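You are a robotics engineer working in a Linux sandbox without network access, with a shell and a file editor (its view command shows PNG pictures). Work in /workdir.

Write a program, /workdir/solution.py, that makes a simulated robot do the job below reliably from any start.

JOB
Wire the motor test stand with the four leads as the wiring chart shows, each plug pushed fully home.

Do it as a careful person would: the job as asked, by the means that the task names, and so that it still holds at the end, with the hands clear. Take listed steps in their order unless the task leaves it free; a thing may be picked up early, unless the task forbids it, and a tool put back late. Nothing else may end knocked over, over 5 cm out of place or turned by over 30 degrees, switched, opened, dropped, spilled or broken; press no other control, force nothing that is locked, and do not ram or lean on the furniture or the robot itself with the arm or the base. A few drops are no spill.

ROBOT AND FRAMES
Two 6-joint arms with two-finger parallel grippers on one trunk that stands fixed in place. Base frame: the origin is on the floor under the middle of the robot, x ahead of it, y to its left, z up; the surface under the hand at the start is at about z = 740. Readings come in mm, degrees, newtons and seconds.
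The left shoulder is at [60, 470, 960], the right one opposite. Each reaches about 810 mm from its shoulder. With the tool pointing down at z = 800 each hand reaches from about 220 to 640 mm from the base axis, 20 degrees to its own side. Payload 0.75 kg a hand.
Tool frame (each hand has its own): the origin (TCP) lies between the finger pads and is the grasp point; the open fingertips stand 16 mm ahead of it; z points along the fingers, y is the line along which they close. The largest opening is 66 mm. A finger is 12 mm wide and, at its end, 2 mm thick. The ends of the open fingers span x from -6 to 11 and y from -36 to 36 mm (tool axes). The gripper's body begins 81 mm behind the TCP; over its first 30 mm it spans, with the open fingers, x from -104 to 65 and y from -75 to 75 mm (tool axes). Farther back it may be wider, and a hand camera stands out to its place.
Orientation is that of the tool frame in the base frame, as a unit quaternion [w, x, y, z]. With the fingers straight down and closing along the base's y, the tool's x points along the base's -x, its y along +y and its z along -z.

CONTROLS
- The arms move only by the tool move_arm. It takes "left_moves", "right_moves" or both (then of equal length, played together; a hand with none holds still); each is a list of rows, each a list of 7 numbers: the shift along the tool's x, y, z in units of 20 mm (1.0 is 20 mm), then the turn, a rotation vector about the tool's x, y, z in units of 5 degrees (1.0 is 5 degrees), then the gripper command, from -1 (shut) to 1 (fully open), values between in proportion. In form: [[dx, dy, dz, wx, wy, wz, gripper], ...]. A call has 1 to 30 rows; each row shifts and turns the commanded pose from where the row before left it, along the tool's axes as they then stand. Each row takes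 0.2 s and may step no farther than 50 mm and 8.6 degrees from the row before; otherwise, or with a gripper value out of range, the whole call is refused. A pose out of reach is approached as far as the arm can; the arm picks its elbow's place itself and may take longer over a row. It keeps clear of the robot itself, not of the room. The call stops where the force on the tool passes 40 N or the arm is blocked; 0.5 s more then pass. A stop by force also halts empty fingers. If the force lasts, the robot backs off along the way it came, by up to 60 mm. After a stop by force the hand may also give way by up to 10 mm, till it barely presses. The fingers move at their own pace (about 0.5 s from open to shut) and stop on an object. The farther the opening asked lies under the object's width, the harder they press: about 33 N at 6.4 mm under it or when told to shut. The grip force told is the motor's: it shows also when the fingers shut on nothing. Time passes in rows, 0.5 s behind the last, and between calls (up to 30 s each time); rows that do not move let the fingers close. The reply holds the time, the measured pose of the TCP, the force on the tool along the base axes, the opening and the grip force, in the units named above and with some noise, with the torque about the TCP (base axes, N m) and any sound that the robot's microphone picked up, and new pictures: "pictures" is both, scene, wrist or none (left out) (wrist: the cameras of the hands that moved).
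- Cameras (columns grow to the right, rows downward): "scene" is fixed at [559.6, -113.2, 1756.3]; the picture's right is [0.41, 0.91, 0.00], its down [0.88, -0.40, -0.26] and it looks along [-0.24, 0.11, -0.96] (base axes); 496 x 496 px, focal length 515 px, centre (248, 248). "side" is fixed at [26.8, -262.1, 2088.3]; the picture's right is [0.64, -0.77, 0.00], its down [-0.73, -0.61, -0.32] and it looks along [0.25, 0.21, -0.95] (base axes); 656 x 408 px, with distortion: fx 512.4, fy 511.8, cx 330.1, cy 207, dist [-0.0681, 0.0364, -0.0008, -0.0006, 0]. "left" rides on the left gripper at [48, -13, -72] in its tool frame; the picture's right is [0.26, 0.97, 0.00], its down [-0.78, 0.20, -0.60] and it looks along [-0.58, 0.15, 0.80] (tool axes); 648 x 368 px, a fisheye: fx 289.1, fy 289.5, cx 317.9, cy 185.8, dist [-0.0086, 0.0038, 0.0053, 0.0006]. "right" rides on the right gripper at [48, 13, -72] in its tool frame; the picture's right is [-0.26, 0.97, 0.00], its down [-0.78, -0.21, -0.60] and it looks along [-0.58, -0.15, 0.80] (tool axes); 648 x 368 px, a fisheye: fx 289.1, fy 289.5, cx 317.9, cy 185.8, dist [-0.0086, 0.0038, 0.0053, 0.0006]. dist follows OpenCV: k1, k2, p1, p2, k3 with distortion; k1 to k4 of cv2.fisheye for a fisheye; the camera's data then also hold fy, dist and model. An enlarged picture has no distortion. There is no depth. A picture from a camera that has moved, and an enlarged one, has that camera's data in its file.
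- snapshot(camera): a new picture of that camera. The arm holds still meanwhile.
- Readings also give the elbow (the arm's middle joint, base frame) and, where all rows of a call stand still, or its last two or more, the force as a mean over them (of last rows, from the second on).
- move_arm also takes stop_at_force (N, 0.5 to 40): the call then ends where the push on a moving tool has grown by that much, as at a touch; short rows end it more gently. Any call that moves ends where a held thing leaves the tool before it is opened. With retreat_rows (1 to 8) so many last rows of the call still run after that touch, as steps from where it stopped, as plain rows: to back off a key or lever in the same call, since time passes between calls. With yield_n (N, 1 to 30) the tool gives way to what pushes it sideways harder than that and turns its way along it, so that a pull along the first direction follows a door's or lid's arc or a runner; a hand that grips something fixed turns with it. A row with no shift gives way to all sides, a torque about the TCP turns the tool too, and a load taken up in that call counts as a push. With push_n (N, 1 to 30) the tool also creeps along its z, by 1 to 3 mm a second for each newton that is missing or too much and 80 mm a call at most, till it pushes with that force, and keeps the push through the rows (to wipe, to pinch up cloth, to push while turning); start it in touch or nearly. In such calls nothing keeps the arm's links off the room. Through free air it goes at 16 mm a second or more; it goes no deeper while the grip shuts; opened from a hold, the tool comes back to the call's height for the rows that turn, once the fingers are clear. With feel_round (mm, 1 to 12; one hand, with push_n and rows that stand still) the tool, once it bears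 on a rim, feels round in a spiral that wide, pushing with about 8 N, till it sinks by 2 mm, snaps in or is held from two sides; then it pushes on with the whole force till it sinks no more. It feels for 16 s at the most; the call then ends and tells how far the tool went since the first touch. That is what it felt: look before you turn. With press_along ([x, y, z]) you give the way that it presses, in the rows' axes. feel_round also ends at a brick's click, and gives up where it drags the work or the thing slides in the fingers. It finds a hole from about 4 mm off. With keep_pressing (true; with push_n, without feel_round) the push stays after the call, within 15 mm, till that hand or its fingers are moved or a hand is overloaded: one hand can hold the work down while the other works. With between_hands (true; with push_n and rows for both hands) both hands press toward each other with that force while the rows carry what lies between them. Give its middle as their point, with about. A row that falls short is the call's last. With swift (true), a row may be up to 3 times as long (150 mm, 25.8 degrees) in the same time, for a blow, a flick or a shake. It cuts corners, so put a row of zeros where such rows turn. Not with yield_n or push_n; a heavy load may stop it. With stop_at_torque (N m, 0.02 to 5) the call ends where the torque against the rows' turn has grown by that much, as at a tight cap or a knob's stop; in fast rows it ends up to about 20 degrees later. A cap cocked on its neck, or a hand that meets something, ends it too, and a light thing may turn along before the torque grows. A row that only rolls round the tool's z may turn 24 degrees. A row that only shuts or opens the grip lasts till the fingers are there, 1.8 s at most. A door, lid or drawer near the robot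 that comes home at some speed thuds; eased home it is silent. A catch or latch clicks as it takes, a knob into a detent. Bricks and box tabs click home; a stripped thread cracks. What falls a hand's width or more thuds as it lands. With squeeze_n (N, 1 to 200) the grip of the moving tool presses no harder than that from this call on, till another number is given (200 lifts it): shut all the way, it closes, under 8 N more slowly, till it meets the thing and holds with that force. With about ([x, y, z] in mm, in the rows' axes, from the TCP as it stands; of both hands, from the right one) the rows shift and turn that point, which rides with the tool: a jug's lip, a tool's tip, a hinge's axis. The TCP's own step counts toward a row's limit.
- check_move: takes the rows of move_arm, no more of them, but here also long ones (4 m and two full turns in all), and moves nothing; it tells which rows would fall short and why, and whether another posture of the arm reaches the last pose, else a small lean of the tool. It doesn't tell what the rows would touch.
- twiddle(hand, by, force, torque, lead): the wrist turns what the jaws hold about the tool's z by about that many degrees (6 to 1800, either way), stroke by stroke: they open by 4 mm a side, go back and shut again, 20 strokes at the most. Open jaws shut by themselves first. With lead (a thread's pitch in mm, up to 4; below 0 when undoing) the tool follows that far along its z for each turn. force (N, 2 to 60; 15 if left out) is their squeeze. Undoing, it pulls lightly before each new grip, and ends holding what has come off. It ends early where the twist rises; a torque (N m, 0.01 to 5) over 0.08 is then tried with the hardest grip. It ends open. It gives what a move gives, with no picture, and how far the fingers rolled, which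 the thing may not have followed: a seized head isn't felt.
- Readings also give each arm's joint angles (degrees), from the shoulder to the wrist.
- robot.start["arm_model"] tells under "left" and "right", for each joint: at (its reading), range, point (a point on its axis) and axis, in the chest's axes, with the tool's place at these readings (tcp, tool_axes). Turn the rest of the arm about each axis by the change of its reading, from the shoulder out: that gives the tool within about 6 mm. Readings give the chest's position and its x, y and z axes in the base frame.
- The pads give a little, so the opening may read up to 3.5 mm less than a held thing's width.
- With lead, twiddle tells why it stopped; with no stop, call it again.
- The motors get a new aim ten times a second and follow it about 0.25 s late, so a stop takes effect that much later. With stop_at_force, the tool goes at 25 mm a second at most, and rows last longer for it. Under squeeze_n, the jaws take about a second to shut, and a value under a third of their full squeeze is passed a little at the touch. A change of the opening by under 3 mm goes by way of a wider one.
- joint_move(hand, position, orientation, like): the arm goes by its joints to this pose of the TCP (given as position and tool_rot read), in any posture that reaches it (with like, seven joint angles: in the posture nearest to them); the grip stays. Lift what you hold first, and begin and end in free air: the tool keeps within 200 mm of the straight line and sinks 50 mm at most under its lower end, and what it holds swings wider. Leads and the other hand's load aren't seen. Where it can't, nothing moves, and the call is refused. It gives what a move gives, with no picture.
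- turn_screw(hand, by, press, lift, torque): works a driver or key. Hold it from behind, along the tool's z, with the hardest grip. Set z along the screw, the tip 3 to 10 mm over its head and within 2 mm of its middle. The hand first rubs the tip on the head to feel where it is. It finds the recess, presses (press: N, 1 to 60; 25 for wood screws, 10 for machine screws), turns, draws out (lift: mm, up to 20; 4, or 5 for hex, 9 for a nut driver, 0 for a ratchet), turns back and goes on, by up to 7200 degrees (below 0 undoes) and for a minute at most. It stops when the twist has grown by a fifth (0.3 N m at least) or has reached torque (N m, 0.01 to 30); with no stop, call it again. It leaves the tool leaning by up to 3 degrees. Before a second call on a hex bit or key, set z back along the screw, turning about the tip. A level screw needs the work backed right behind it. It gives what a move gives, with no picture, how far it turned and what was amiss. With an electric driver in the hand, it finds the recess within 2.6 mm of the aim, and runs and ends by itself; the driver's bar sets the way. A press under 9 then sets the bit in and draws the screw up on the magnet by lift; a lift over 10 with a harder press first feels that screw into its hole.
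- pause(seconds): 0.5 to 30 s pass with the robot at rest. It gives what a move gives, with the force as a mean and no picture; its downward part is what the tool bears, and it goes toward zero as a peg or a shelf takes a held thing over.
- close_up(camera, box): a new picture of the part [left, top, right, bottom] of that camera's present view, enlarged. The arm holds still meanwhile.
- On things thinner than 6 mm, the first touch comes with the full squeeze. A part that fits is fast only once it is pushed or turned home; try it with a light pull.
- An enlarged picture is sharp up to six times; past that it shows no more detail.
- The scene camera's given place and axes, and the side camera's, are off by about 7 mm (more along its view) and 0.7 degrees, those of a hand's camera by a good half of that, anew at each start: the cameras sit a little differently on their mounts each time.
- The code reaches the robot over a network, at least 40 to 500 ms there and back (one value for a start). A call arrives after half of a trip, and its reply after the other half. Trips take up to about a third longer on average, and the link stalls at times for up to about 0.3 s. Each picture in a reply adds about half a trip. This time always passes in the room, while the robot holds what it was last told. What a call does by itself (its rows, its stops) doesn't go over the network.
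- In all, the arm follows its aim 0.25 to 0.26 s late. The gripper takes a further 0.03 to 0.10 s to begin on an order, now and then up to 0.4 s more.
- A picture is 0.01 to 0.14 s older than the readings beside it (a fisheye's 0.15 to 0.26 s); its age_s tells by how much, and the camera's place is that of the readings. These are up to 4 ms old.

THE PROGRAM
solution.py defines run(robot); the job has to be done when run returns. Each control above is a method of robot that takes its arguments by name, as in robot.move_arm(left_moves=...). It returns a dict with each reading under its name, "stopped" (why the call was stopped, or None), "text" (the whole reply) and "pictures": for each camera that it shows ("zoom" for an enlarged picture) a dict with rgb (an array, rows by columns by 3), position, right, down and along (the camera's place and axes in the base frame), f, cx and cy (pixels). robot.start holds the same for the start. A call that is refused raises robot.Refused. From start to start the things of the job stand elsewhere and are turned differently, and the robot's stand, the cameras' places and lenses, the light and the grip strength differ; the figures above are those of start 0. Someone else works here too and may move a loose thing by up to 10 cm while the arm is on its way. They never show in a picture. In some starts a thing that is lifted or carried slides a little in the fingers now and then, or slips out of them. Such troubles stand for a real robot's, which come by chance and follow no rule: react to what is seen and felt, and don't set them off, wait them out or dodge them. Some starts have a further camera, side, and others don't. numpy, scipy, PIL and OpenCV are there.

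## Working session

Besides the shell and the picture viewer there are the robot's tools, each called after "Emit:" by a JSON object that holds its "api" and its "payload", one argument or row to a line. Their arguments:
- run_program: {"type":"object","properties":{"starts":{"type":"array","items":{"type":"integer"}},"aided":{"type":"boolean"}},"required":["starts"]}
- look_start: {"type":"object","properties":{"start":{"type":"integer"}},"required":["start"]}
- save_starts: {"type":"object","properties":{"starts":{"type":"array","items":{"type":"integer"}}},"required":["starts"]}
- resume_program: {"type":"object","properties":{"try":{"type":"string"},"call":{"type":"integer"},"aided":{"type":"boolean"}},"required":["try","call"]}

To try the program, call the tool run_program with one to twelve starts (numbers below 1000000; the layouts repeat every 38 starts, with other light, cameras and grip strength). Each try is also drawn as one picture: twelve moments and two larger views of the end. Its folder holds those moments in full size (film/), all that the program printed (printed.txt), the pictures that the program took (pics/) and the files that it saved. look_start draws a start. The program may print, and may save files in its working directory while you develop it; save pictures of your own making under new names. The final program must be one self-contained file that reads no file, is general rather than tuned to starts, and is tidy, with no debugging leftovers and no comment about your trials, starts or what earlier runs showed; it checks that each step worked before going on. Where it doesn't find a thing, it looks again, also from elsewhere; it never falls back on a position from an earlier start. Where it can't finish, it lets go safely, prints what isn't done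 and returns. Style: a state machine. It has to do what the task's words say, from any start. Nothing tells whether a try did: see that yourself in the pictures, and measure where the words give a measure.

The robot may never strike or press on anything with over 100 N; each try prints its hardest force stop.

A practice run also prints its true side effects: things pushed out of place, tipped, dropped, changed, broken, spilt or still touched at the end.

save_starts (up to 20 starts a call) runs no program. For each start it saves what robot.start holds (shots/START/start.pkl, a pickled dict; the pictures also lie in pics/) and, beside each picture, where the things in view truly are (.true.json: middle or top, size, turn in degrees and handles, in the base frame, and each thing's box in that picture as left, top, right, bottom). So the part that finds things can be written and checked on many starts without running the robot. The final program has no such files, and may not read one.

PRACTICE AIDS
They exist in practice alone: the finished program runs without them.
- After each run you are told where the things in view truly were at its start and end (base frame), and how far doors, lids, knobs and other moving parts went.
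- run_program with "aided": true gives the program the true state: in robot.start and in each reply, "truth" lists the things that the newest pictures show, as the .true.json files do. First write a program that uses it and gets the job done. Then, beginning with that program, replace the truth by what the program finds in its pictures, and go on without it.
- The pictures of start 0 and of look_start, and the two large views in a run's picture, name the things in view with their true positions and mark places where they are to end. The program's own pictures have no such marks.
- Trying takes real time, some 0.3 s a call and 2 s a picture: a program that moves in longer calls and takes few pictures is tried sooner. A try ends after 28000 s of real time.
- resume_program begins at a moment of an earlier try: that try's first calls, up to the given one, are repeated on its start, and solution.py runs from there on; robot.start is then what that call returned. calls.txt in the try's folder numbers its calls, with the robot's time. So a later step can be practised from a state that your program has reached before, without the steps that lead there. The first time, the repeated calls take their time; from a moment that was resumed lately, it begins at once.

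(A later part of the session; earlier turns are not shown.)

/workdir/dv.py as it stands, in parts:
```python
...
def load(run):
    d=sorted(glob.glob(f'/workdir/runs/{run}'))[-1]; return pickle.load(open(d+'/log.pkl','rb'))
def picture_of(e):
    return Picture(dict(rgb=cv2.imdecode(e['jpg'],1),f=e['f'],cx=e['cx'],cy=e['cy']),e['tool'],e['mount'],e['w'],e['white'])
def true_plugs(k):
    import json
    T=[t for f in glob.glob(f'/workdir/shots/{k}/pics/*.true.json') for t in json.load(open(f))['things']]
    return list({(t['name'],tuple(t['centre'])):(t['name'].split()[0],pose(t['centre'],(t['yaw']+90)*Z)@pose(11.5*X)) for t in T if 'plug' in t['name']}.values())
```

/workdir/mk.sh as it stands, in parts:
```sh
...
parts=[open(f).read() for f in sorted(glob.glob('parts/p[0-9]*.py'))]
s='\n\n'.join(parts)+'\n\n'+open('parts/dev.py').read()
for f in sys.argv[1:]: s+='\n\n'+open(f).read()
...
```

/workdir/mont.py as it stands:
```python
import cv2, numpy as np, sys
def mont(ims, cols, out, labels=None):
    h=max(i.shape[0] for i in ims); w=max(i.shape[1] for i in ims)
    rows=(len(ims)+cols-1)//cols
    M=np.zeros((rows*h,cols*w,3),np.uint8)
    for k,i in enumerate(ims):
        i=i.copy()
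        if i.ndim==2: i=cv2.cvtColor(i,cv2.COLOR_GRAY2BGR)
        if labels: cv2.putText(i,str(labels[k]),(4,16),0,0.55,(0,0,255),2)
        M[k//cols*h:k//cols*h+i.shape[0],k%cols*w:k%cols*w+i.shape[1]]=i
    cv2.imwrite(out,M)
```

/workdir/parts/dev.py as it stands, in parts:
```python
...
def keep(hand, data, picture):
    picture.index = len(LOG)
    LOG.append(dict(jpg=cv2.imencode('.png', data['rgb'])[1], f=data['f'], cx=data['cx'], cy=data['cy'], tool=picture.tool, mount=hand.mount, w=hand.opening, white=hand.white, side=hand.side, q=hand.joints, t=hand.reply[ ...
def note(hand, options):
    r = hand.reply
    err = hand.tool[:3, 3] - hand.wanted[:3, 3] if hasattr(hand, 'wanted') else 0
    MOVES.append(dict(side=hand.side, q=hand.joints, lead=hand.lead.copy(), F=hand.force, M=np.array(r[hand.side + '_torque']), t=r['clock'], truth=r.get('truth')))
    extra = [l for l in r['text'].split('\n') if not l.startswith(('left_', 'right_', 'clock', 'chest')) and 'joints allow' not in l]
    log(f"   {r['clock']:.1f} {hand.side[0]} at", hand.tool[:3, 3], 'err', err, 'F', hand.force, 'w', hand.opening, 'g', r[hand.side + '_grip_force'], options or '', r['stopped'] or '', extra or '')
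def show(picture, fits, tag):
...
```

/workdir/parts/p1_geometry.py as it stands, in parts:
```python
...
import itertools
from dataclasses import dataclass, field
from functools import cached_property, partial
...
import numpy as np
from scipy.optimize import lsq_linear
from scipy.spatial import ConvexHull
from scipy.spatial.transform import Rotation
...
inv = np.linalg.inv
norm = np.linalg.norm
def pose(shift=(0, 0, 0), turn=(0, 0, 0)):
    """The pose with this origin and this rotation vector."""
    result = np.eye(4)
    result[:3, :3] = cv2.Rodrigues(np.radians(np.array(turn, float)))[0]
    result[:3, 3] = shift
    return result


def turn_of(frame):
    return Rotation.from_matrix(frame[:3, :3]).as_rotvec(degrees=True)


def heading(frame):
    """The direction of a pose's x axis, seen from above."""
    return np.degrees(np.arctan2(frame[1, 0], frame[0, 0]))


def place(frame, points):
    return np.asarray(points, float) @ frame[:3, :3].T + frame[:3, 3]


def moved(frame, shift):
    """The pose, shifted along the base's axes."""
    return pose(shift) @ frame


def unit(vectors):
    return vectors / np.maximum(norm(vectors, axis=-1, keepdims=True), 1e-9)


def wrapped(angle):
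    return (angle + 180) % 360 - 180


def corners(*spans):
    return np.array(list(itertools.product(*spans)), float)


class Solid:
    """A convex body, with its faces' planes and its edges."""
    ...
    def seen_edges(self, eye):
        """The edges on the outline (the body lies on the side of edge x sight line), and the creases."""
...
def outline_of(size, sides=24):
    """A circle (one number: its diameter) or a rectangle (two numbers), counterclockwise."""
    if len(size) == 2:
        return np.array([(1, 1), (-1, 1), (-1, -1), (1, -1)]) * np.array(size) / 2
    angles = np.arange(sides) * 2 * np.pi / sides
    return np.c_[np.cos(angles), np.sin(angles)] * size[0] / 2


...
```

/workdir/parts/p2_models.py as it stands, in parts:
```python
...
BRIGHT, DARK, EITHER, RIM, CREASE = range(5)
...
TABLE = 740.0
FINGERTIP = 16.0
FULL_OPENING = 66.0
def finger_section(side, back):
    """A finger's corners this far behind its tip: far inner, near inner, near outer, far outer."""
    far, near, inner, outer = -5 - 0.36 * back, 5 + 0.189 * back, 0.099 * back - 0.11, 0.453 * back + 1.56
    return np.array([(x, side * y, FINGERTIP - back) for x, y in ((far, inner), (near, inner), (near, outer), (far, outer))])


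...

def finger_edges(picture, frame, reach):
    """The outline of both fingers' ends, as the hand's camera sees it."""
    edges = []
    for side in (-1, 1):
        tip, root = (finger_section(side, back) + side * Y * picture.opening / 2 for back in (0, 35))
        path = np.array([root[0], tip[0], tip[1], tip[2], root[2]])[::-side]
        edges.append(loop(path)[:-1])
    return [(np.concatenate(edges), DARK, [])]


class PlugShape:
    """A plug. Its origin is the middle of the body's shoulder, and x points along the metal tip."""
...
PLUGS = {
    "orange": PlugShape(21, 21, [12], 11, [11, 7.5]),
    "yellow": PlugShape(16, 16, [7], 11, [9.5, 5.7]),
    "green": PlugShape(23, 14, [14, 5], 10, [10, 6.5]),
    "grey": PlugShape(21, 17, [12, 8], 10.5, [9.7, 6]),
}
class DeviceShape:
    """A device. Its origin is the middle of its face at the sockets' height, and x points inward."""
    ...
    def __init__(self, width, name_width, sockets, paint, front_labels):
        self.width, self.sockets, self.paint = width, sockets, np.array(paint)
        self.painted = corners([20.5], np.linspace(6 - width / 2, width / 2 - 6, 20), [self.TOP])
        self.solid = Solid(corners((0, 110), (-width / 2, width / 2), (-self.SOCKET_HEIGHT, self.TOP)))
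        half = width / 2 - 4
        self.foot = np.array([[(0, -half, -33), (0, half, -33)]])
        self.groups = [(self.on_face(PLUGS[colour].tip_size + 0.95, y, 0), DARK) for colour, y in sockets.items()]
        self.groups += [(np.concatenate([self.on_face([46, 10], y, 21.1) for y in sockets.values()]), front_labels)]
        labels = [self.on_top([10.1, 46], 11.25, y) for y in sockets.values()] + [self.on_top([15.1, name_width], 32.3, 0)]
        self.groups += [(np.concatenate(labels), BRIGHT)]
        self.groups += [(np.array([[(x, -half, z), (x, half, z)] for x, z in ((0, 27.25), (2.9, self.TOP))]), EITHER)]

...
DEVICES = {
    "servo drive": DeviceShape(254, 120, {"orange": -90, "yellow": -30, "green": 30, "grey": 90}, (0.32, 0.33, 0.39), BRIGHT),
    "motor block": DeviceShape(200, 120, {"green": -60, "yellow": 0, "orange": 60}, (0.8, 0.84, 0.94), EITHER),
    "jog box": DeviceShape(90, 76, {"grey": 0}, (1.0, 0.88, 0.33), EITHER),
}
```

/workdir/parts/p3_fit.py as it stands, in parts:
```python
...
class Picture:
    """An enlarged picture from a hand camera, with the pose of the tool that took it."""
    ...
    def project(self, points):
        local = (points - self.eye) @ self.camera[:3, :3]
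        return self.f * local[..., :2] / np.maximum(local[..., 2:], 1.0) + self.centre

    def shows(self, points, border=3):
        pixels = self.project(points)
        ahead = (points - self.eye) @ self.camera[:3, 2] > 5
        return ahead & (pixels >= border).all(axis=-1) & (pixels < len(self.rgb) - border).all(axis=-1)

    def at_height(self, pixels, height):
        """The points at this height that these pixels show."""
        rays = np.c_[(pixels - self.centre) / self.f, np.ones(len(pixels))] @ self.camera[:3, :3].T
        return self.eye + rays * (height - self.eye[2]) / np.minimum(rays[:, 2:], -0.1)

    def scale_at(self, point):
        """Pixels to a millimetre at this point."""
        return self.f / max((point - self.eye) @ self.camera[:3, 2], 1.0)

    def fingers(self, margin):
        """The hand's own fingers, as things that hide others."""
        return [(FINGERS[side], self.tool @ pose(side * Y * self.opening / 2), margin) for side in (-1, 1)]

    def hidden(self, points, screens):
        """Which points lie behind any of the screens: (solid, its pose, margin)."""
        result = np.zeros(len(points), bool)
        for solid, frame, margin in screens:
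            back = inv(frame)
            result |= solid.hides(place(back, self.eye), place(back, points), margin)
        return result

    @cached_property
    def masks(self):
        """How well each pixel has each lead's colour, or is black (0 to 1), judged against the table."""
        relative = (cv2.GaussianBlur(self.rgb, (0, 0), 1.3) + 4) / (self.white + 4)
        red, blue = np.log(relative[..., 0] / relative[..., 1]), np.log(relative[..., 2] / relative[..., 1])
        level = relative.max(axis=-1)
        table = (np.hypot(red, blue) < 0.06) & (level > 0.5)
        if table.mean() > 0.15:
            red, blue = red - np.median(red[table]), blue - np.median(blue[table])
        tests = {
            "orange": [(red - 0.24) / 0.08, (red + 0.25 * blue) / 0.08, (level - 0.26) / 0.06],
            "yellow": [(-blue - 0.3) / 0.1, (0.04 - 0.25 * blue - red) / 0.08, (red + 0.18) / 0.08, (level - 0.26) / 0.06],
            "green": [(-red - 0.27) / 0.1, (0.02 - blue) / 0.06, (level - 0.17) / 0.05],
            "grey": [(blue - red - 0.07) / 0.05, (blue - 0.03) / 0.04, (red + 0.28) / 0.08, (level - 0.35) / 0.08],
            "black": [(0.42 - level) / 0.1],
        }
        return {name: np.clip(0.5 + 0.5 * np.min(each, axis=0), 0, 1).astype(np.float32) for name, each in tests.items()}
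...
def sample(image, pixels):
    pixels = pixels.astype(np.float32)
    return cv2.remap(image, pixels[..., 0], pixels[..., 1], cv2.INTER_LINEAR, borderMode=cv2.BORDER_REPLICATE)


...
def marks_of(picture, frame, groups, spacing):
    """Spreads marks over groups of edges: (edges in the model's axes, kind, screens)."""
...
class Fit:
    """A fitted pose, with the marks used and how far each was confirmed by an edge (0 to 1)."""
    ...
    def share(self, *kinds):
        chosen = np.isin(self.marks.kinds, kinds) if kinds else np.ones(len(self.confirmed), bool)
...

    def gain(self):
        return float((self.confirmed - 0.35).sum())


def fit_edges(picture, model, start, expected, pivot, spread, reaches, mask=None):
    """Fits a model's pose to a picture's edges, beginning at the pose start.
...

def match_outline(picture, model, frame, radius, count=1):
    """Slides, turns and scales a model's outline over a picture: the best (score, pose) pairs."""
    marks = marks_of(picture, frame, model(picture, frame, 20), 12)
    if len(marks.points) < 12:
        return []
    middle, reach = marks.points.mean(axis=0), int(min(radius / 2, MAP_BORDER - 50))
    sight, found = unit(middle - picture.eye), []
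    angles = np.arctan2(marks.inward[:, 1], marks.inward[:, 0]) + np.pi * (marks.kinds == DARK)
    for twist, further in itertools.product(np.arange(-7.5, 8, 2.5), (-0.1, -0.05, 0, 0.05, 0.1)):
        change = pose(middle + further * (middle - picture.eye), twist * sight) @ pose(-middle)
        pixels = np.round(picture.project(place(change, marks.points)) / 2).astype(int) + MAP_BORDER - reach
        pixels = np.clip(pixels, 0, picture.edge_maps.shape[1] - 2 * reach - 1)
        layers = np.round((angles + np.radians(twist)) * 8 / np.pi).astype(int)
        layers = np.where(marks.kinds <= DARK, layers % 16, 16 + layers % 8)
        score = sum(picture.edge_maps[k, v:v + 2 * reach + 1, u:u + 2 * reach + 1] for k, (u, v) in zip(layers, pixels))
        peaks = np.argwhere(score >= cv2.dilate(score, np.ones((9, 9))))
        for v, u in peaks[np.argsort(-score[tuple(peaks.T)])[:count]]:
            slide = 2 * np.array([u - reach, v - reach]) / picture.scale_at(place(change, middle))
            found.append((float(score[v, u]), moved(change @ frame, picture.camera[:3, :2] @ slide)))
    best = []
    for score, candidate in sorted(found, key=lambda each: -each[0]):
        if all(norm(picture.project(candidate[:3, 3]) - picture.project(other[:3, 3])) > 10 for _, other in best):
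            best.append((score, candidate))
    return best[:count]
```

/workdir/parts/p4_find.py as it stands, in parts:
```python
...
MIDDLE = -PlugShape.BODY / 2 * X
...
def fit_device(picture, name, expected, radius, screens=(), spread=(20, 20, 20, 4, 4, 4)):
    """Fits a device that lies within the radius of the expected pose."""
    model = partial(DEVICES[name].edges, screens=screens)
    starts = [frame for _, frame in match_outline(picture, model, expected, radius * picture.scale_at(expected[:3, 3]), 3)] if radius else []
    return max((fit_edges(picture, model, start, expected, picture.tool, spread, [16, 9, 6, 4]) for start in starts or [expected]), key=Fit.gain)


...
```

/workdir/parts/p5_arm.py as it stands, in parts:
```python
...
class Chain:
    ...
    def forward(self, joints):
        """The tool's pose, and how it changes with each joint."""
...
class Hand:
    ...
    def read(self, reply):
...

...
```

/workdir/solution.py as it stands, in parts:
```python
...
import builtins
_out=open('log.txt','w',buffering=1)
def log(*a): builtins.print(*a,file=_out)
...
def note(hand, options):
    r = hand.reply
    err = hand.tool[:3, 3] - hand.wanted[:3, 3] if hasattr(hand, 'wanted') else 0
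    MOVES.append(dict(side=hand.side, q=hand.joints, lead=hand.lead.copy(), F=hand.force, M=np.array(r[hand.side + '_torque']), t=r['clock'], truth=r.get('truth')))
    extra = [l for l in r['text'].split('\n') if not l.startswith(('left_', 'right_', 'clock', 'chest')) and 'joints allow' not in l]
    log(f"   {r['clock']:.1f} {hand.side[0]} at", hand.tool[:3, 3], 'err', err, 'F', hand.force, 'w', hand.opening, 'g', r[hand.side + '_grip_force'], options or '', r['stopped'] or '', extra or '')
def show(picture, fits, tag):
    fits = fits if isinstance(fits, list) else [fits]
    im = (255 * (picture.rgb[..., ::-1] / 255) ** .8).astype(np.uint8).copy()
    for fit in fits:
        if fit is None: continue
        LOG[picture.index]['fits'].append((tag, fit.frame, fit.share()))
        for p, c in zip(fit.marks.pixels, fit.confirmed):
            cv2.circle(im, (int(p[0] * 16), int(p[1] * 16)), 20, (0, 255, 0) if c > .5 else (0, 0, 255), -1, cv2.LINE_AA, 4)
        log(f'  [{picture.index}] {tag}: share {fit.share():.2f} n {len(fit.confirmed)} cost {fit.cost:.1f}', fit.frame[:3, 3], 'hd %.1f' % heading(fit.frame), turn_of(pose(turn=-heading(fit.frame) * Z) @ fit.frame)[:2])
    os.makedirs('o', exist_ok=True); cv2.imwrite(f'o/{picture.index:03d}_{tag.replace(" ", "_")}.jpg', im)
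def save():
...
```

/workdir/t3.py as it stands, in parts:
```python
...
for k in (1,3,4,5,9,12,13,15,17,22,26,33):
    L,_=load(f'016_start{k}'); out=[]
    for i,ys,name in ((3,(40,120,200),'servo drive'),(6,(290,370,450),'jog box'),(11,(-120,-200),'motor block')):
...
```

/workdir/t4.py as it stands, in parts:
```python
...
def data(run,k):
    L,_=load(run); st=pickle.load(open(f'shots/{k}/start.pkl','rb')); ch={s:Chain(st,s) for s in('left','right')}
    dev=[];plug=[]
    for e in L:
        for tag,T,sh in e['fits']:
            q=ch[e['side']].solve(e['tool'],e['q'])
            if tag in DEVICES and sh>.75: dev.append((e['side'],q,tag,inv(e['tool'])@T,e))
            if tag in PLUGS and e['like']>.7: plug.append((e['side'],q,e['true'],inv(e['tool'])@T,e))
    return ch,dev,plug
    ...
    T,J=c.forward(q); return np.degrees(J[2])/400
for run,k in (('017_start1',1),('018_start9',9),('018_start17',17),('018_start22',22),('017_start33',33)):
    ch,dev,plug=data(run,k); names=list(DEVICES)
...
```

```bash
cd /workdir && cat > t5.py <<'P'
exec(open('t4.py').read().split('for run,k in')[0])
import sys
tot=[]
for run,k in (('017_start1',1),('018_start9',9),('018_start17',17),('018_start22',22),('017_start33',33)):
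    ch,dev,plug=data(run,k); names=list(DEVICES)
    dev=[d for d in dev if abs(wrapped(heading(d[4]['tool'])-180))<55]
    for wp,sg,m in ((.5,[1,1,1,3,3,3],0),(1.2,[1,1,1,3,3,3],0),(1.2,[.6,.6,.6,3,3,3],0),(1.2,[.6,.6,.6,3,3,3],1)):
        def tool(v,s,q):
            w=v[:9] if s=='left' else v[9:18]
            return ch[s].forward(q+w[:6])[0]@pose(m*w[6:9])
        def res(v,raw=False):
            r=[]
            for s,q,n,T,e in dev:
                d=v[18+3*names.index(n):][:3]; E=inv(pose([d[0],d[1],776],d[2]*Z))@tool(v,s,q)@T; r.append(np.r_[E[:3,3],turn_of(E)])
            if raw: return np.array(r)
            return np.r_[(np.array(r)/[2,2,2,.5,wp,.5]).ravel(),v[:18]/np.tile(sg+[2,2,2],2)]
        v=least_squares(res,np.r_[np.zeros(18),np.ravel([[500,{'s':100,'m':-200,'j':350}[n[0]],0] for n in names])]).x
        R=res(v,True); PE=np.array([np.r_[place(tool(v,s,q)@T,MIDDLE)-place(P,MIDDLE)] for s,q,P,T,e in plug])
        print(k,len(dev),wp,sg[0],m,'plug mean',PE.mean(0),'rms',np.sqrt((PE**2).mean(0)),'dev x',v[18::3])
    print('   pitch',[(d[2][0],round(r[4],1),round(r[2],1)) for d,r in zip(dev,R.tolist())])
P
python t5.py
```

```text
1 11 0.5 1 0 plug mean [ 4.68  3.71 -2.22] rms [6.07 5.01 2.72] dev x [483.33 488.79 477.91]
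1 11 1.2 1 0 plug mean [ 4.84  3.47 -2.26] rms [6.1  4.85 2.74] dev x [483.59 488.8  478.17]
1 11 1.2 0.6 0 plug mean [ 4.99  2.57 -2.31] rms [6.05 4.05 2.83] dev x [483.76 488.81 478.94]
1 11 1.2 0.6 1 plug mean [ 2.17  3.18 -2.15] rms [5.52 3.81 2.71] dev x [481.6  487.68 478.68]
   pitch [('j', -0.4, -0.1), ('j', -0.3, 0.3), ('j', 0.5, 2.2), ('s', 0.3, -1.8), ('s', -2.2, -1.8), ('s', -0.3, 2.4), ('m', 0.2, -0.4), ('m', 0.2, -1.0), ('m', 0.3, 2.0), ('s', -0.5, -0.1), ('s', -0.1, 0.2)]
9 10 0.5 1 0 plug mean [ 4.56 -3.07 -1.06] rms [4.89 4.27 1.61] dev x [537.71 536.45 539.27]
9 10 1.2 1 0 plug mean [ 3.75 -3.62 -0.92] rms [4.3  4.63 1.52] dev x [536.94 535.34 538.92]
9 10 1.2 0.6 0 plug mean [ 3.88 -3.8  -0.96] rms [4.41 4.71 1.55] dev x [537.09 535.48 539.2 ]
9 10 1.2 0.6 1 plug mean [ 3.16 -3.87 -0.8 ] rms [3.61 4.22 1.45] dev x [536.23 534.61 538.73]
   pitch [('j', 0.6, 0.1), ('j', 0.4, 0.6), ('j', 0.5, 0.5), ('s', -0.3, -0.7), ('s', -0.4, -0.4), ('s', 0.1, 0.5), ('m', 1.0, -0.6), ('m', 0.7, -0.6), ('m', 0.5, 0.2), ('s', -0.1, 1.5)]
17 10 0.5 1 0 plug mean [-7.72  2.49  1.48] rms [8.17 3.66 4.41] dev x [523.22 524.62 522.2 ]
17 10 1.2 1 0 plug mean [-8.42  2.13  1.52] rms [8.79 3.33 4.32] dev x [522.39 523.69 521.77]
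17 10 1.2 0.6 0 plug mean [-7.89  2.69  1.4 ] rms [8.31 3.75 4.3 ] dev x [523.07 524.35 522.15]
17 10 1.2 0.6 1 plug mean [-8.07  2.79  1.4 ] rms [8.48 3.67 4.45] dev x [522.46 524.36 521.32]
   pitch [('j', 0.9, -0.8), ('j', 0.7, 0.1), ('j', 0.3, 0.3), ('s', -0.0, -0.4), ('s', 0.0, -0.1), ('s', -0.3, 1.1), ('m', 0.7, -0.3), ('m', 0.3, 0.2), ('m', 0.5, 1.1), ('s', -0.5, -0.0)]
22 10 0.5 1 0 plug mean [-1.27 -3.32 -1.14] rms [2.68 4.96 1.74] dev x [481.88 478.75 482.54]
22 10 1.2 1 0 plug mean [-1.37 -3.32 -1.15] rms [2.69 4.95 1.75] dev x [481.65 478.6  482.35]
22 10 1.2 0.6 0 plug mean [-0.89 -3.19 -1.27] rms [2.31 4.6  1.94] dev x [481.95 479.32 482.64]
22 10 1.2 0.6 1 plug mean [-2.63 -2.36 -1.21] rms [2.99 2.58 1.86] dev x [480.68 477.82 482.46]
   pitch [('j', 0.5, -1.1), ('j', 0.3, 0.8), ('j', 0.4, 0.9), ('s', 0.1, -0.2), ('s', -0.5, -0.4), ('s', 0.1, 0.4), ('m', 0.4, -0.9), ('m', -0.1, -0.3), ('m', 0.5, 1.7), ('s', -0.6, 0.2)]
33 10 0.5 1 0 plug mean [-1.44 -2.99 -1.33] rms [2.91 4.71 1.55] dev x [531.96 529.49 533.04]
33 10 1.2 1 0 plug mean [-1.95 -3.5  -1.11] rms [3.46 4.99 1.33] dev x [531.42 528.69 532.81]
33 10 1.2 0.6 0 plug mean [-1.68 -4.28 -1.14] rms [3.45 5.39 1.42] dev x [531.69 528.85 533.49]
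33 10 1.2 0.6 1 plug mean [-3.06 -4.63 -1.04] rms [4.17 4.76 1.3 ] dev x [530.66 527.35 533.34]
   pitch [('j', 0.4, -0.2), ('j', -0.0, 1.0), ('j', 0.7, 1.0), ('s', 0.5, -1.1), ('s', -0.7, -0.9), ('s', -0.0, 1.0), ('m', 1.0, -0.6), ('m', 0.3, -0.5), ('m', 0.5, 1.1), ('s', -0.2, 0.7)]
```

```bash
cd /workdir && cp -r parts parts_old1 && sed -i 's/from scipy.optimize import lsq_linear/from scipy.optimize import least_squares, lsq_linear/; s/from dataclasses import dataclass, field/from dataclasses import dataclass/' parts/p1_geometry.py && cat > parts/p5_arm.py <<'P'
# ---------------------------------------------------------------------------- arms

DOWN = pose(turn=180 * Y)


def reading_pose(reply, side):
    w, x, y, z = reply[f"{side}_tool_rot"]
    return pose(reply[f"{side}_position"], Rotation.from_quat([x, y, z, w]).as_rotvec(degrees=True))


def camera_pose(data):
    axes = np.array([data["right"], data["down"], data["along"]]).T
    return pose(data["position"], Rotation.from_matrix(axes).as_rotvec(degrees=True))


def tool_pose(position, yaw=0.0, tilt=0.0):
    """A hand that points down, leaning its fingers by tilt toward the direction yaw."""
    return pose(position, yaw * Z) @ pose(turn=-tilt * Y) @ DOWN


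def view_pose(centre, distance, yaw, tilt):
    """A hand whose camera sees this point just clear of the fingertips."""
    return tool_pose(centre, yaw, tilt) @ pose([0.22 * distance - 48, 0, 72 - distance])


def between(start, end, step, turn_step):
    """The poses along the straight way from start to end, without the first."""
    shift, turn = end[:3, 3] - start[:3, 3], turn_of(inv(start) @ end)
    count = int(max(1, np.ceil(norm(shift) / step), np.ceil(norm(turn) / turn_step)))
    return [moved(start @ pose(turn=turn * k / count), shift * k / count) for k in range(1, count + 1)]


class Chain:
    """An arm's six joints, and the way from their angles to the tool's pose and back."""

    USED = [0, 1, 3, 4, 5, 6]

    def __init__(self, start, side):
        model, chest = start["arm_model"][side], np.array(start["chest position"])
        self.home, self.limits = np.array(model["at"])[self.USED], np.array(model["range"])[self.USED]
        self.points, self.axes = np.array(model["point"])[self.USED] + chest, unit(np.array(model["axis"])[self.USED])
        self.tool = pose(model["tcp"] + chest, Rotation.from_matrix(np.array(model["tool_axes"]).T).as_rotvec(degrees=True))
        self.shoulder, elbow, _, wrist = self.points[1:5]
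        self.wrist, self.length = place(inv(self.tool), wrist), norm(elbow - self.shoulder) + norm(wrist - elbow)

    def forward(self, joints):
        """The tool's pose, and how it changes with each joint."""
        turns = Rotation.from_rotvec(self.axes * (joints - self.home)[:, None], degrees=True).as_matrix()
        frame, axes, points = np.eye(4), np.empty((6, 3)), np.empty((6, 3))
        for k, (turn, point) in enumerate(zip(turns, self.points)):
            axes[k], points[k] = frame[:3, :3] @ self.axes[k], frame[:3, :3] @ point + frame[:3, 3]
            frame[:3, :3] = frame[:3, :3] @ turn
            frame[:3, 3] = points[k] - frame[:3, :3] @ point
        frame = frame @ self.tool
        return frame, np.r_[np.radians(np.cross(axes, frame[:3, 3] - points)).T, axes.T]

    def solve(self, target, joints):
        """The joint angles near these that give the pose, or None."""
        for _ in range(25):
            frame, rates = self.forward(joints)
            error = np.r_[target[:3, 3] - frame[:3, 3], turn_of(target @ inv(frame))]
            if np.abs(error).max() < 0.01:
                return joints
            step = np.linalg.solve(rates.T @ rates + 1e-3 * np.eye(6), rates.T @ error)
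            joints = joints + step * min(1, 20 / np.abs(step).max())
        return None

    def spare_reach(self, target):
        """How much farther the wrist could go from the shoulder."""
        return self.length - norm(place(target, self.wrist) - self.shoulder)

    def bearing(self, point):
        x, y, _ = point - self.shoulder
        return np.degrees(np.arctan2(y, x))

    def posture(self, target):
        """Joint angles for this pose, with the elbow up and well within all limits, or None."""
        if self.spare_reach(target) < 6:
            return None
        swing = self.bearing(place(target, self.wrist)) - self.bearing(self.points[4])
        twist = heading(target) - heading(self.tool) - swing
        joints = self.solve(target, self.home + np.array([swing, 0, 0, 0, 0, wrapped(twist)]) * self.axes[:, 2].round())
        if joints is None:
            return None
        joints = wrapped(joints)
        return joints if np.all(np.abs(joints - self.limits.mean(axis=1)) < np.ptp(self.limits, axis=1) / 2 - 8) else None

    def drawn_in(self, target):
        """The pose, brought toward the shoulder as far as needed to be in easy reach."""
        inward = unit((self.shoulder - place(target, self.wrist)) * (1, 1, 0))
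        for _ in range(3):
            target = moved(target, inward * max(0, 10 - self.spare_reach(target)))
        return target

    def dead_band(self, joints):
        """How far friction lets each joint trail its command; it grows as the arm reaches out."""
        lever = np.degrees(abs(self.forward(joints)[1][2, 1]))
        return np.array([0.0005 * lever, 0.00135 * lever, 0.33, 0.03, 0.03, 0.1])


class Hand:
    """One arm with its gripper and camera. Its joints and poses are the readings, corrected by the offsets."""

    def __init__(self, robot, side):
        self.robot, self.side, self.sign = robot, side, 1 if side == "left" else -1
        self.chain, self.lens = Chain(robot.start, side), robot.start["pictures"][side]
        self.mount = self.given_mount = inv(reading_pose(robot.start, side)) @ camera_pose(self.lens)
        self.offsets, self.lead, self.grip, self.white = np.zeros(6), np.zeros(6), 1.0, np.full(3, 170.0)
        self.read(robot.start)

    def read(self, reply):
        self.reply, self.opening = reply, reply[f"{self.side}_gripper_width"]
        self.force = np.array(reply[f"{self.side}_contact_force"])
        self.locate(reading_pose(reply, self.side))

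    def locate(self, tool_as_read):
        angles = np.array(self.reply[f"{self.side}_joint angles"])[Chain.USED]
        solved = self.chain.solve(tool_as_read, angles)
        self.joints = (angles if solved is None else solved) + self.offsets
        self.tool = self.chain.forward(self.joints)[0]

    def send(self, commands):
        """Steps the command through these joint angles. False if the move was stopped."""
        poses = [self.chain.forward(joints - self.offsets)[0] for joints in (self.joints + self.lead, *commands)]
        steps = [inv(start) @ end for start, end in zip(poses, poses[1:])]
        rows = [[*(step[:3, 3] / 20).tolist(), *(turn_of(step) / 5).tolist(), self.grip] for step in steps]
        for first in range(0, len(rows), 30):
            self.read(self.robot.move_arm(**{f"{self.side}_moves": rows[first:first + 30]}))
            note(self)  # dev
            if self.reply["stopped"]:
                self.lead = np.zeros(6)
                return False
        return True

    def follow(self, path):
        """Takes the arm through these joint angles, leading each joint by its dead band."""
        joints, lead, commands = self.joints, self.lead, []
        for goal in path:
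            change = goal - joints
            lead = np.where(np.abs(change) > 0.03, self.chain.dead_band(goal) * np.sign(change), lead)
            rates = self.chain.forward(joints + change / 2)[1]
            count = max(norm(rates[:3], axis=0) @ np.abs(change) / 38, np.abs(change).sum() / 9, norm(rates[3:] @ change) / 6)
            commands += list(np.linspace(joints, goal, int(count) + 2)[1:] + lead)
            joints = goal
        self.wanted = self.chain.forward(joints)[0]  # dev
        if not self.send(commands):
            return False
        self.lead = lead
        return True

    def move(self, *targets):
        """Goes through these poses in straight lines."""
        path, at = [self.joints], self.tool
        for target in targets:
            for waypoint in between(at, target, 22, 4):
                joints = self.chain.posture(waypoint)
                if joints is not None:
                    path.append(joints)
            at = target
        return self.follow(path[1:])

    def swing(self, target):
        """Goes by the joints to a pose in free air, or as near to it as the arm reaches."""
        joints = self.chain.posture(self.chain.drawn_in(target))
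        return joints is not None and self.follow([joints])

    def creep(self, target, point):
        """A small step that brings this point of the tool (tool axes) to its place in the target pose.

        No heavy joint turns back, as that would cost its whole dead band; the tool leans a little instead.
        What the step does not achieve stays in the command, and so presses on whatever is in the way.
        """
        rates = self.chain.forward(self.joints)[1]
        rates[:3] += np.radians(np.cross(rates[3:].T, self.tool[:3, :3] @ point)).T
        error = np.r_[place(target, point) - place(self.tool, point), turn_of(target @ inv(self.tool))]
        weights, heavy = np.array([1, 1, 1, 0.25, 0.25, 0.25]), np.arange(6) < 3
        bounds = np.where(heavy & (self.lead > 0), 0, -1.0), np.where(heavy & (self.lead < 0), 0, 1.0)
        step = lsq_linear(np.r_[rates * weights[:, None], 0.4 * np.eye(6)], np.r_[error * weights, np.zeros(6)], bounds, "bvls").x
        command = self.joints + self.lead + step
        self.wanted = target  # dev
        if not self.send([command]):
            return False
        self.lead = command - self.joints
        return True

    def relax(self):
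        """Takes the command back to where the arm is, so that it presses no more."""
        self.send([self.joints])
        self.lead = np.zeros(6)

    def set_opening(self, opening):
        """Sets the opening that the fingers take during the next move."""
        self.grip = float(2 * opening / FULL_OPENING - 1)

    def open_to(self, opening):
        self.set_opening(opening)
        return self.send([self.joints + self.lead])

    def look(self, centre, radius):
        """An enlarged picture of what lies within the radius of this point."""
        rim = place(inv(self.tool @ self.mount), centre) + np.c_[outline_of([2 * radius], 12), np.zeros(12)]
        angle = np.arctan2(norm(rim[:, :2], axis=1), rim[:, 2])
        pixels = unit(rim[:, :2]) * angle[:, None] * self.lens["f"] + (self.lens["cx"], self.lens["cy"])
        size = np.array(self.lens["rgb"].shape[1::-1])
        box = [*np.clip(pixels.min(axis=0), 0, size - 40), *np.clip(pixels.max(axis=0), 40, size)]
        data = self.robot.close_up(camera=self.side, box=[int(each) for each in box])["pictures"]["zoom"]
        self.locate(camera_pose(data) @ inv(self.given_mount))
        picture = Picture(data, self.tool, self.mount, self.opening, self.white)
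        keep(self, data, picture)  # dev
        return picture

    def find_fingers(self):
        """Finds where the camera truly sits on the hand, from the outline of the open fingers."""
        picture = self.look(place(self.tool, 5 * Z), 55)
        fits = [fit_edges(picture, finger_edges, start, picture.tool, picture.camera, [5, 5, 5, 0.4, 0.4, 0.4], [16, 9, 5, 4])
                for start in match_outline(picture, finger_edges, picture.tool, 110)]
        fit = max(fits, key=Fit.share, default=None)
        show(picture, fit, "fingers")  # dev
        if fit is None or fit.share() < 0.6:
            return False
        self.mount = inv(fit.frame) @ picture.camera
        return True
P
python - <<'P'
s=open('/workdir/parts/p3_fit.py').read()
s=s.replace('def match_outline(picture, model, frame, radius, count=1):','def match_outline(picture, model, frame, radius, count=3):').replace("over a picture: the best (score, pose) pairs.","over a picture: the poses that match best.")
s=s.replace('''    for score, candidate in sorted(found, key=lambda each: -each[0]):
        if all(norm(picture.project(candidate[:3, 3]) - picture.project(other[:3, 3])) > 10 for _, other in best):
            best.append((score, candidate))''','''    for _, candidate in sorted(found, key=lambda each: -each[0]):
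        if all(norm(picture.project(candidate[:3, 3]) - picture.project(other[:3, 3])) > 10 for other in best):
            best.append(candidate)''')
open('/workdir/parts/p3_fit.py','w').write(s)
s=open('/workdir/parts/p4_find.py').read()
s=s.replace("[frame for _, frame in match_outline(picture, model, expected, radius * picture.scale_at(expected[:3, 3]), 3)] if radius else []","match_outline(picture, model, expected, radius * picture.scale_at(expected[:3, 3])) if radius else []")
open('/workdir/parts/p4_find.py','w').write(s)
P
cat parts/p4_find.py | head -30; tail -32 runs/014*/log.txt | cut -c1-200
```

```text
# ---------------------------------------------------------------------------- finding things

MIDDLE = -PlugShape.BODY / 2 * X
SOCKET_LEVEL = TABLE + DeviceShape.SOCKET_HEIGHT


def fit_device(picture, name, expected, radius, screens=(), spread=(20, 20, 20, 4, 4, 4)):
    """Fits a device that lies within the radius of the expected pose."""
    model = partial(DEVICES[name].edges, screens=screens)
    starts = match_outline(picture, model, expected, radius * picture.scale_at(expected[:3, 3])) if radius else []
    return max((fit_edges(picture, model, start, expected, picture.tool, spread, [16, 9, 6, 4]) for start in starts or [expected]), key=Fit.gain)


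def has_paint(picture, name, frame):
    """Whether the colour on top, judged against the table's, is this device's rather than another's."""
    points = place(frame, DEVICES[name].painted)
    points = points[picture.shows(points) & ~picture.hidden(points, picture.fingers(3))]
    if len(points) < 5:
        return False
    seen = (np.median(sample(picture.rgb, picture.project(points)[None])[0], axis=0) + 1) / picture.white
    return name == min(DEVICES, key=lambda each: norm(np.log(seen / DEVICES[each].paint)))


def fit_plug(picture, colour, start, spread=(20, 20, 20, 5, 5, 15), screens=(), reaches=(40, 25, 16, 9, 5)):
    model = partial(PLUGS[colour].edges, screens=screens)
    return fit_edges(picture, model, start, start, start @ pose(MIDDLE), spread, reaches, picture.masks[colour])


def likeness(picture, colour, frame):
    """How much the picture shows a plug in this pose (up to 1): a coloured body, a black boot, a cable."""
   2.3 r at [ 330.4 -330.2  998.9] err [ 0.4 -0.2 -1.1] F [7.5 5.  1.9] w 66.0 g 0.0   
   4.9 l at [418.9 150.4 999.7] err [-1.1  0.4 -0.3] F [ 7.2 -8.1  0.8] w 66.0 g 0.0   
   6.5 l at [457.9 105.9 996.2] err [-22.1  25.9  -3.8] F [-2.8  1.7  2.3] w 66.0 g 0.0   ["left hand out of reach, approached as far as the arm can: row 4 (row 4: the arm can't take that pose from th
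   7.4 l at [457.9 105.8 996.1] err [-22.1  25.8  -3.9] F [-2.   1.1  3.1] w 66.0 g 0.2   
   8.8 l at [457.8 105.7 995.9] err [-0.1 -0.1 -0.2] F [-1.9  2.   2.3] w 66.0 g 0.0   
   10.0 l at [457.9 105.3 996.9] err [ 0.  -0.5  0.8] F [-0.5 -0.9  2.3] w 30.0 g 0.1   
   14.5 l at [473.2  78.9 994.3] err [-6.8 -1.1 -5.7] F [-8.2  5.6  1.8] w 30.0 g 0.2   
   15.5 l at [473.2  78.5 994.4] err [-6.8 -1.5 -5.6] F [-8.2  5.5  2.2] w 30.0 g 0.1   
   19.9 l at [ 419.7  149.8 1002.2] err [-0.3 -0.2  2.2] F [ 0.4 -0.4 -5.7] w 30.0 g 0.2   
   22.5 l at [331.3 247.5 903.1] err [ 1.3 -2.5  3.1] F [ 1.2 -1.1  3. ] w 30.0 g 0.2   
   23.4 l at [330.7 247.9 902.6] err [ 0.7 -2.1  2.6] F [ 0.8 -0.7  3.2] w 30.0 g 0.2   
30 90 20 0 [(50, 245, "robot's body"), (250, 245, "robot's body"), (450, 245, "robot's body")]
30 90 20 10 [(50, 200, "robot's body"), (250, 210, "robot's body"), (450, 220, "robot's body")]
30 90 20 20 [(50, 190, "robot's body"), (250, 190, "robot's body"), (450, 200, "robot's body")]
30 90 20 30 [(50, 330, 'he shoulder)'), (250, 180, "robot's body"), (450, 185, "robot's body")]
30 90 20 40 [(50, 330, 'he shoulder)'), (250, 180, "robot's body"), (450, 180, "robot's body")]
30 90 20 50 [(50, 330, 'he shoulder)'), (250, 175, "robot's body"), (450, 175, "robot's body")]
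30 90 0 30 [(50, 180, "robot's body"), (250, 180, "robot's body"), (450, 180, "robot's body")]
30 90 0 45 [(50, 175, "robot's body"), (250, 175, "robot's body"), (450, 175, "robot's body")]
30 -90 20 0 [(50, 245, "robot's body"), (250, 245, "robot's body"), (450, 245, "robot's body")]
30 -90 20 20 [(50, 190, "robot's body"), (250, 190, "robot's body"), (450, 205, "robot's body")]
30 -90 20 40 [(50, 180, "robot's body"), (250, 180, "robot's body"), (450, 180, "robot's body")]
30 0 0 0 [(50, 195, "robot's body"), (250, 225, "robot's body"), (450, 225, "robot's body")]
30 0 -30 0 [(50, 170, "robot's body"), (250, 170, "robot's body"), (450, 170, "robot's body")]
30 0 -45 0 [(50, 165, "robot's body"), (250, 160, "robot's body"), (450, 160, "robot's body")]
30 60 20 20 [(50, 205, "robot's body"), (250, 210, "robot's body"), (450, 215, "robot's body")]
30 120 20 20 [(50, 185, "robot's body"), (250, 185, "robot's body"), (450, 185, "robot's body")]
30 180 20 0 [(50, 330, 'he shoulder)'), (250, 330, 'he shoulder)'), (450, 330, 'he shoulder)')]
left hand would fall short: row 1, 2, 3, 4, 5, 6, 7, 8, 9, 10, 11, 12, 13, 14, 15, 16, 17, 18, 19, 20, 21, 22, 23, 24, 25, 26, 27, 28, 29 (row 1: joint 6 at its end (1 is at the shoulder); short by 8.
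```

```bash
cd /workdir && sed -i 's|@ np.abs(change) / 38, np.abs(change).sum() / 9, norm(rates\[3:\] @ change) / 6)|@ np.abs(change) / 28, np.abs(change).sum() / 9, norm(rates[3:] @ change) / 5.5)|' parts/p5_arm.py && python - <<'P'
s=open('/workdir/parts/p3_fit.py').read()
s=s.replace('''    @cached_property
    def edge_maps''','''    @cached_property
    def thick_masks(self):
        """For each lead, where its colour lies as thick as a plug's body."""
        scale = self.scale_at(self.at_height(np.full((1, 2), len(self.rgb) / 2), TABLE)[0])
        disc = cv2.getStructuringElement(cv2.MORPH_ELLIPSE, (2 * int(4.8 * scale) + 1,) * 2)
        return {colour: cv2.morphologyEx((self.masks[colour] > 0.5).astype(np.uint8), cv2.MORPH_OPEN, disc) for colour in PLUGS}

    @cached_property
    def edge_maps''')
s=s.replace('''    def hidden(self, points, screens):''','''    def values(self, image, points):
        """What this image, of the picture's size, holds where these points show."""
        return sample(image, self.project(points)[None])[0]

    def hidden(self, points, screens):''')
open('/workdir/parts/p3_fit.py','w').write(s)
s=open('/workdir/parts/p2_models.py').read()
s=s.replace('''def finger_edges(''','''def hand_points(opening):
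    """Points on the outside of a hand: its fingers, their rail, the camera and the housing."""
    fingers = [(max(x, -29), side * (opening / 2 + min(abs(y), 25)), z)
               for side in (-1, 1) for back in range(0, 89, 8) for x, y, z in finger_section(side, back)[2:]]
    rail = corners((-20, 20), np.linspace(-76, 76, 9), (-72, -100))
    return np.r_[fingers, rail, corners((40, 70), (-30, 30), (-62, -100)), corners((-110, -65), (-27, 27), (-92, -135))]


def finger_edges(''')
s=s.replace('''        self.solid = Solid(corners((0, 110), (-width / 2, width / 2), (-self.SOCKET_HEIGHT, self.TOP)))
        half = width / 2 - 4
''','''        self.boxes = [np.array([(front, -width / 2, -self.SOCKET_HEIGHT), (120, width / 2, top)]) for front, top in ((0, self.TOP), (48, 88))]
        self.solid = Solid(corners(*self.boxes[0].T))
        half = width / 2 - 4
''')
open('/workdir/parts/p2_models.py','w').write(s)
P
cat > parts/p4_find.py <<'P'
# ---------------------------------------------------------------------------- finding things

MIDDLE = -PlugShape.BODY / 2 * X
SOCKET_LEVEL = TABLE + DeviceShape.SOCKET_HEIGHT


def fit_device(picture, name, expected, radius, screens=()):
    """Fits a device that lies within the radius of the expected pose."""
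    model, spread = partial(DEVICES[name].edges, screens=screens), [20 + radius / 5] * 3 + [4] * 3
    starts = match_outline(picture, model, expected, radius * picture.scale_at(expected[:3, 3])) if radius else []
    return max((fit_edges(picture, model, start, expected, picture.tool, spread, [16, 9, 6, 4]) for start in starts or [expected]), key=Fit.gain)


def has_paint(picture, name, frame):
    """Whether the colour on top, judged against the table's, is this device's rather than another's."""
    points = place(frame, DEVICES[name].painted)
    points = points[picture.shows(points) & ~picture.hidden(points, picture.fingers(3))]
    if len(points) < 5:
        return False
    seen = (np.median(picture.values(picture.rgb, points), axis=0) + 1) / picture.white
    return name == min(DEVICES, key=lambda each: norm(np.log(seen / DEVICES[each].paint)))


def fit_plug(picture, colour, start, spread=(20, 20, 20, 7, 7, 15)):
    """Fits a plug that lies within a few millimetres of this pose."""
    reach = int(np.clip(4.5 * picture.scale_at(start[:3, 3]), 10, 40))
    reaches = [reach] + [each for each in (25, 16, 9, 5) if each < reach]
    return fit_edges(picture, PLUGS[colour].edges, start, start, start @ pose(MIDDLE), spread, reaches, picture.masks[colour])


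def likeness(picture, colour, frame):
    """How much the picture shows a plug in this pose (up to 1): a coloured body, a black boot, a cable."""
    shape, mask, scale = PLUGS[colour], picture.masks[colour], picture.scale_at(frame[:3, 3])
    outline = shape.body.seen_edges(place(inv(frame), picture.eye))[0]
    marks = marks_of(picture, frame, [(outline, RIM, [(shape.boot, frame, 0.4), (shape.tip, frame, 0.2), *picture.fingers(3)])], 2 * scale)
    if len(marks.points) < 10:
        return 0.0
    rim = sample(mask, marks.pixels[:, None] + np.array([-3.5, -1.5, 1.5, 4])[:, None] * scale * marks.inward[:, None]).mean(axis=0)
    boot = picture.values(picture.masks["black"], place(frame, corners((-38, -41, -44), (-1, 1), [1]))).mean()
    cable = picture.values(mask, place(frame, corners((-50, -54), (-3, 0, 3), [-1]))).reshape(2, 3).max(axis=1).mean()
    return float(rim @ (-1, -1, 1, 1) / 2 * (0.6 + 0.25 * boot + 0.15 * cable) * min(1, len(marks.points) / 36))


@dataclass(eq=False)
class Plug:
    """A plug as a picture shows it."""
    colour: str
    fit: Fit
    picture: Picture
    close: bool = False

    @cached_property
    def likeness(self):
        return likeness(self.picture, self.colour, self.fit.frame)

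    def quality(self):
        return self.likeness + 0.5 * self.fit.share()

    @property
    def middle(self):
        return place(self.fit.frame, MIDDLE)

    @property
    def on_side(self):
        return self.fit.frame[2, 1] > self.fit.frame[2, 2]

    @property
    def size(self):
        """Its width and its height, as it lies."""
        return (PLUGS[self.colour].width, PLUGS[self.colour].height)[::-1 if self.on_side else 1]

    @cached_property
    def frame(self):
        """Its pose with z up; level, unless it is seen from close by to lie aslant."""
        frame = self.fit.frame @ pose(turn=-90 * self.on_side * X)
        if self.close and frame[2, 2] < np.cos(np.radians(5)):
            return frame
        return pose(self.middle, heading(frame) * Z) @ pose(-MIDDLE)


def thick_spots(picture, colour, screens):
    """The points on the table where a patch of a lead's colour has about the size of a plug."""
    _, _, sizes, centres = cv2.connectedComponentsWithStats(picture.thick_masks[colour])
    points = picture.at_height(centres[1:], TABLE + PLUGS[colour].height / 2)
    return [point for point, area, hidden in zip(points, sizes[1:, -1], picture.hidden(points, screens))
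            if not hidden and 130 < area / picture.scale_at(point) ** 2 < 2200]


def plug_at(picture, colour, point, roll=0):
    """The plug whose body shows at this point, whichever way it points."""
    rating, sight = partial(likeness, picture, colour), unit(point - picture.eye)
    starts = sorted((pose(point, yaw * Z) @ pose(-MIDDLE, roll * X) for yaw in range(0, 360, 15)), key=rating)[-3:]
    starts = [max((moved(frame @ pose(along * X), farther * sight) for along in (-6, -3, 0, 3, 6) for farther in (-30, -15, 0, 8)), key=rating)
              for frame in starts]
    return max((Plug(colour, fit_plug(picture, colour, start), picture) for start in starts), key=Plug.quality)


def plug_near(picture, plug, radius, screens):
    """This plug again, in a close picture and within the radius of where it was, or None."""
    colour, shape = plug.colour, PLUGS[plug.colour]
    found = [Plug(colour, fit_plug(picture, colour, plug.fit.frame), picture)]
    if found[0].quality() < 1.2:
        found += [plug_at(picture, colour, point) for point in thick_spots(picture, colour, screens) if norm((point - plug.middle)[:2]) < radius]
    best = max(found, key=Plug.quality)
    if shape.width > shape.height:
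        rolled = best.fit.frame @ pose(turn=(-90 if best.on_side else 90) * X)
        best = max(best, Plug(colour, fit_plug(picture, colour, rolled), picture), key=lambda each: each.fit.share() - 0.08 * each.on_side)
    best.close = True
    show(picture, best.fit, f"{colour} {best.likeness:.2f}{' on side' * best.on_side}")  # dev
    return best if best.likeness > 0.35 and best.fit.share() > 0.3 else None


def fit_held(picture, colour, held):
    """Fits the plug between the fingers, where it may have slid or tipped."""
    frame, spread = picture.tool @ held, (10, 3, 10, 4, 15, 4)
    fit = fit_plug(picture, colour, frame, spread)
    if fit.share() > 0.65:
        return fit
    starts = [frame @ pose(MIDDLE + (along, 0, up), pitch * Y) @ pose(-MIDDLE) for along in (-5, 0, 5) for up in (-4, 2) for pitch in (-20, 0, 20)]
    return max(fit, *(fit_plug(picture, colour, start, spread) for start in starts), key=Fit.gain)
P
cat > parts/p6_plan.py <<'P'
# ---------------------------------------------------------------------------- planning

ROBOT_PLATE = np.array([(-300, -700, TABLE), (170, 700, 835)])
BOOT_STATION = -42


@dataclass(eq=False)
class Socket:
    device: str
    colour: str
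    frame: np.ndarray
    home: bool = False
    setbacks: int = 0

    @property
    def on_device(self):
        return pose(DEVICES[self.device].sockets[self.colour] * Y)


class Stand:
    """The devices' poses and their sockets."""

    def __init__(self, devices):
        self.devices = devices
        self.sockets = [Socket(name, colour, frame @ pose(y * Y)) for name, frame in devices.items() for colour, y in DEVICES[name].sockets.items()]
        self.obstacles = [(np.eye(4), ROBOT_PLATE)] + [(inv(frame), box) for name, frame in devices.items() for box in DEVICES[name].boxes]
        self.front = min(frame[0, 3] for frame in devices.values())

    def pair(self, colour):
        """A lead's two sockets, from right to left."""
        return sorted((socket for socket in self.sockets if socket.colour == colour), key=lambda socket: socket.frame[1, 3])

    def screens(self):
        devices = [(DEVICES[name].solid, frame, 4) for name, frame in self.devices.items()]
        return devices + [(PLUGS[socket.colour].body, socket.frame, 5) for socket in self.sockets if socket.home]

    def clearance(self, tool, opening):
        """The gap between a hand in this pose and the devices or the robot's plate."""
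        points, gaps = place(tool, hand_points(opening)), []
        for back, (low, high) in self.obstacles:
            local = place(back, points)
            beyond = np.maximum(low - local, local - high)
            gaps.append((norm(np.maximum(beyond, 0), axis=1) + np.minimum(beyond.max(axis=1), 0)).min())
        return min(gaps)


class Surroundings:
    """The other leads beside a plug and on top of it, in the plug's own axes."""

    def __init__(self, plug, screens):
        picture, (self.width, height) = plug.picture, plug.size
        others = [colour for colour in PLUGS if colour != plug.colour]
        leads = np.max([picture.masks[colour] for colour in others], axis=0)
        bodies = np.max([picture.thick_masks[colour] for colour in others], axis=0)
        self.ground = corners(np.arange(-66, 10, 2), np.arange(-35, 36, 2), [4 - height / 2])
        points = place(plug.frame, self.ground)
        seen = picture.shows(points) & ~picture.hidden(points, [*screens, *picture.fingers(2), *PLUGS[plug.colour].screens(plug.fit.frame, 1.5)[:3]])
        self.leads, self.bodies = (seen & (picture.values(mask, points) > 0.6) for mask in (leads, bodies))
        self.top = corners(np.arange(-31, -2, 2), np.arange(4 - self.width / 2, self.width / 2 - 3, 2), [height / 2])
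        self.covering = picture.values(leads, place(plug.frame, self.top)) > 0.6
        self.covered = self.covering.mean() > 0.04

    def hindrance(self, station, opening, raised):
        """How much other leads are in the way of fingers that come down at this station."""
        along, aside = self.ground[:, 0] - station, np.abs(self.ground[:, 1]) - opening / 2
        cable = 4 * (self.leads & (np.abs(along + 1) < 9) & (aside < 4)).sum()
        body = 4 * (self.bodies & (np.abs(along + 2) < 14) & (aside < 11)).sum()
        cover = (self.covering & (np.abs(self.top[:, 0] - station) < 11)).mean()
        return min(cable / 100, 1) + (0 if raised else min(cable / 5, 6)) + min(body / 15, 14) + min(100 * cover, 14)


@dataclass
class Grip:
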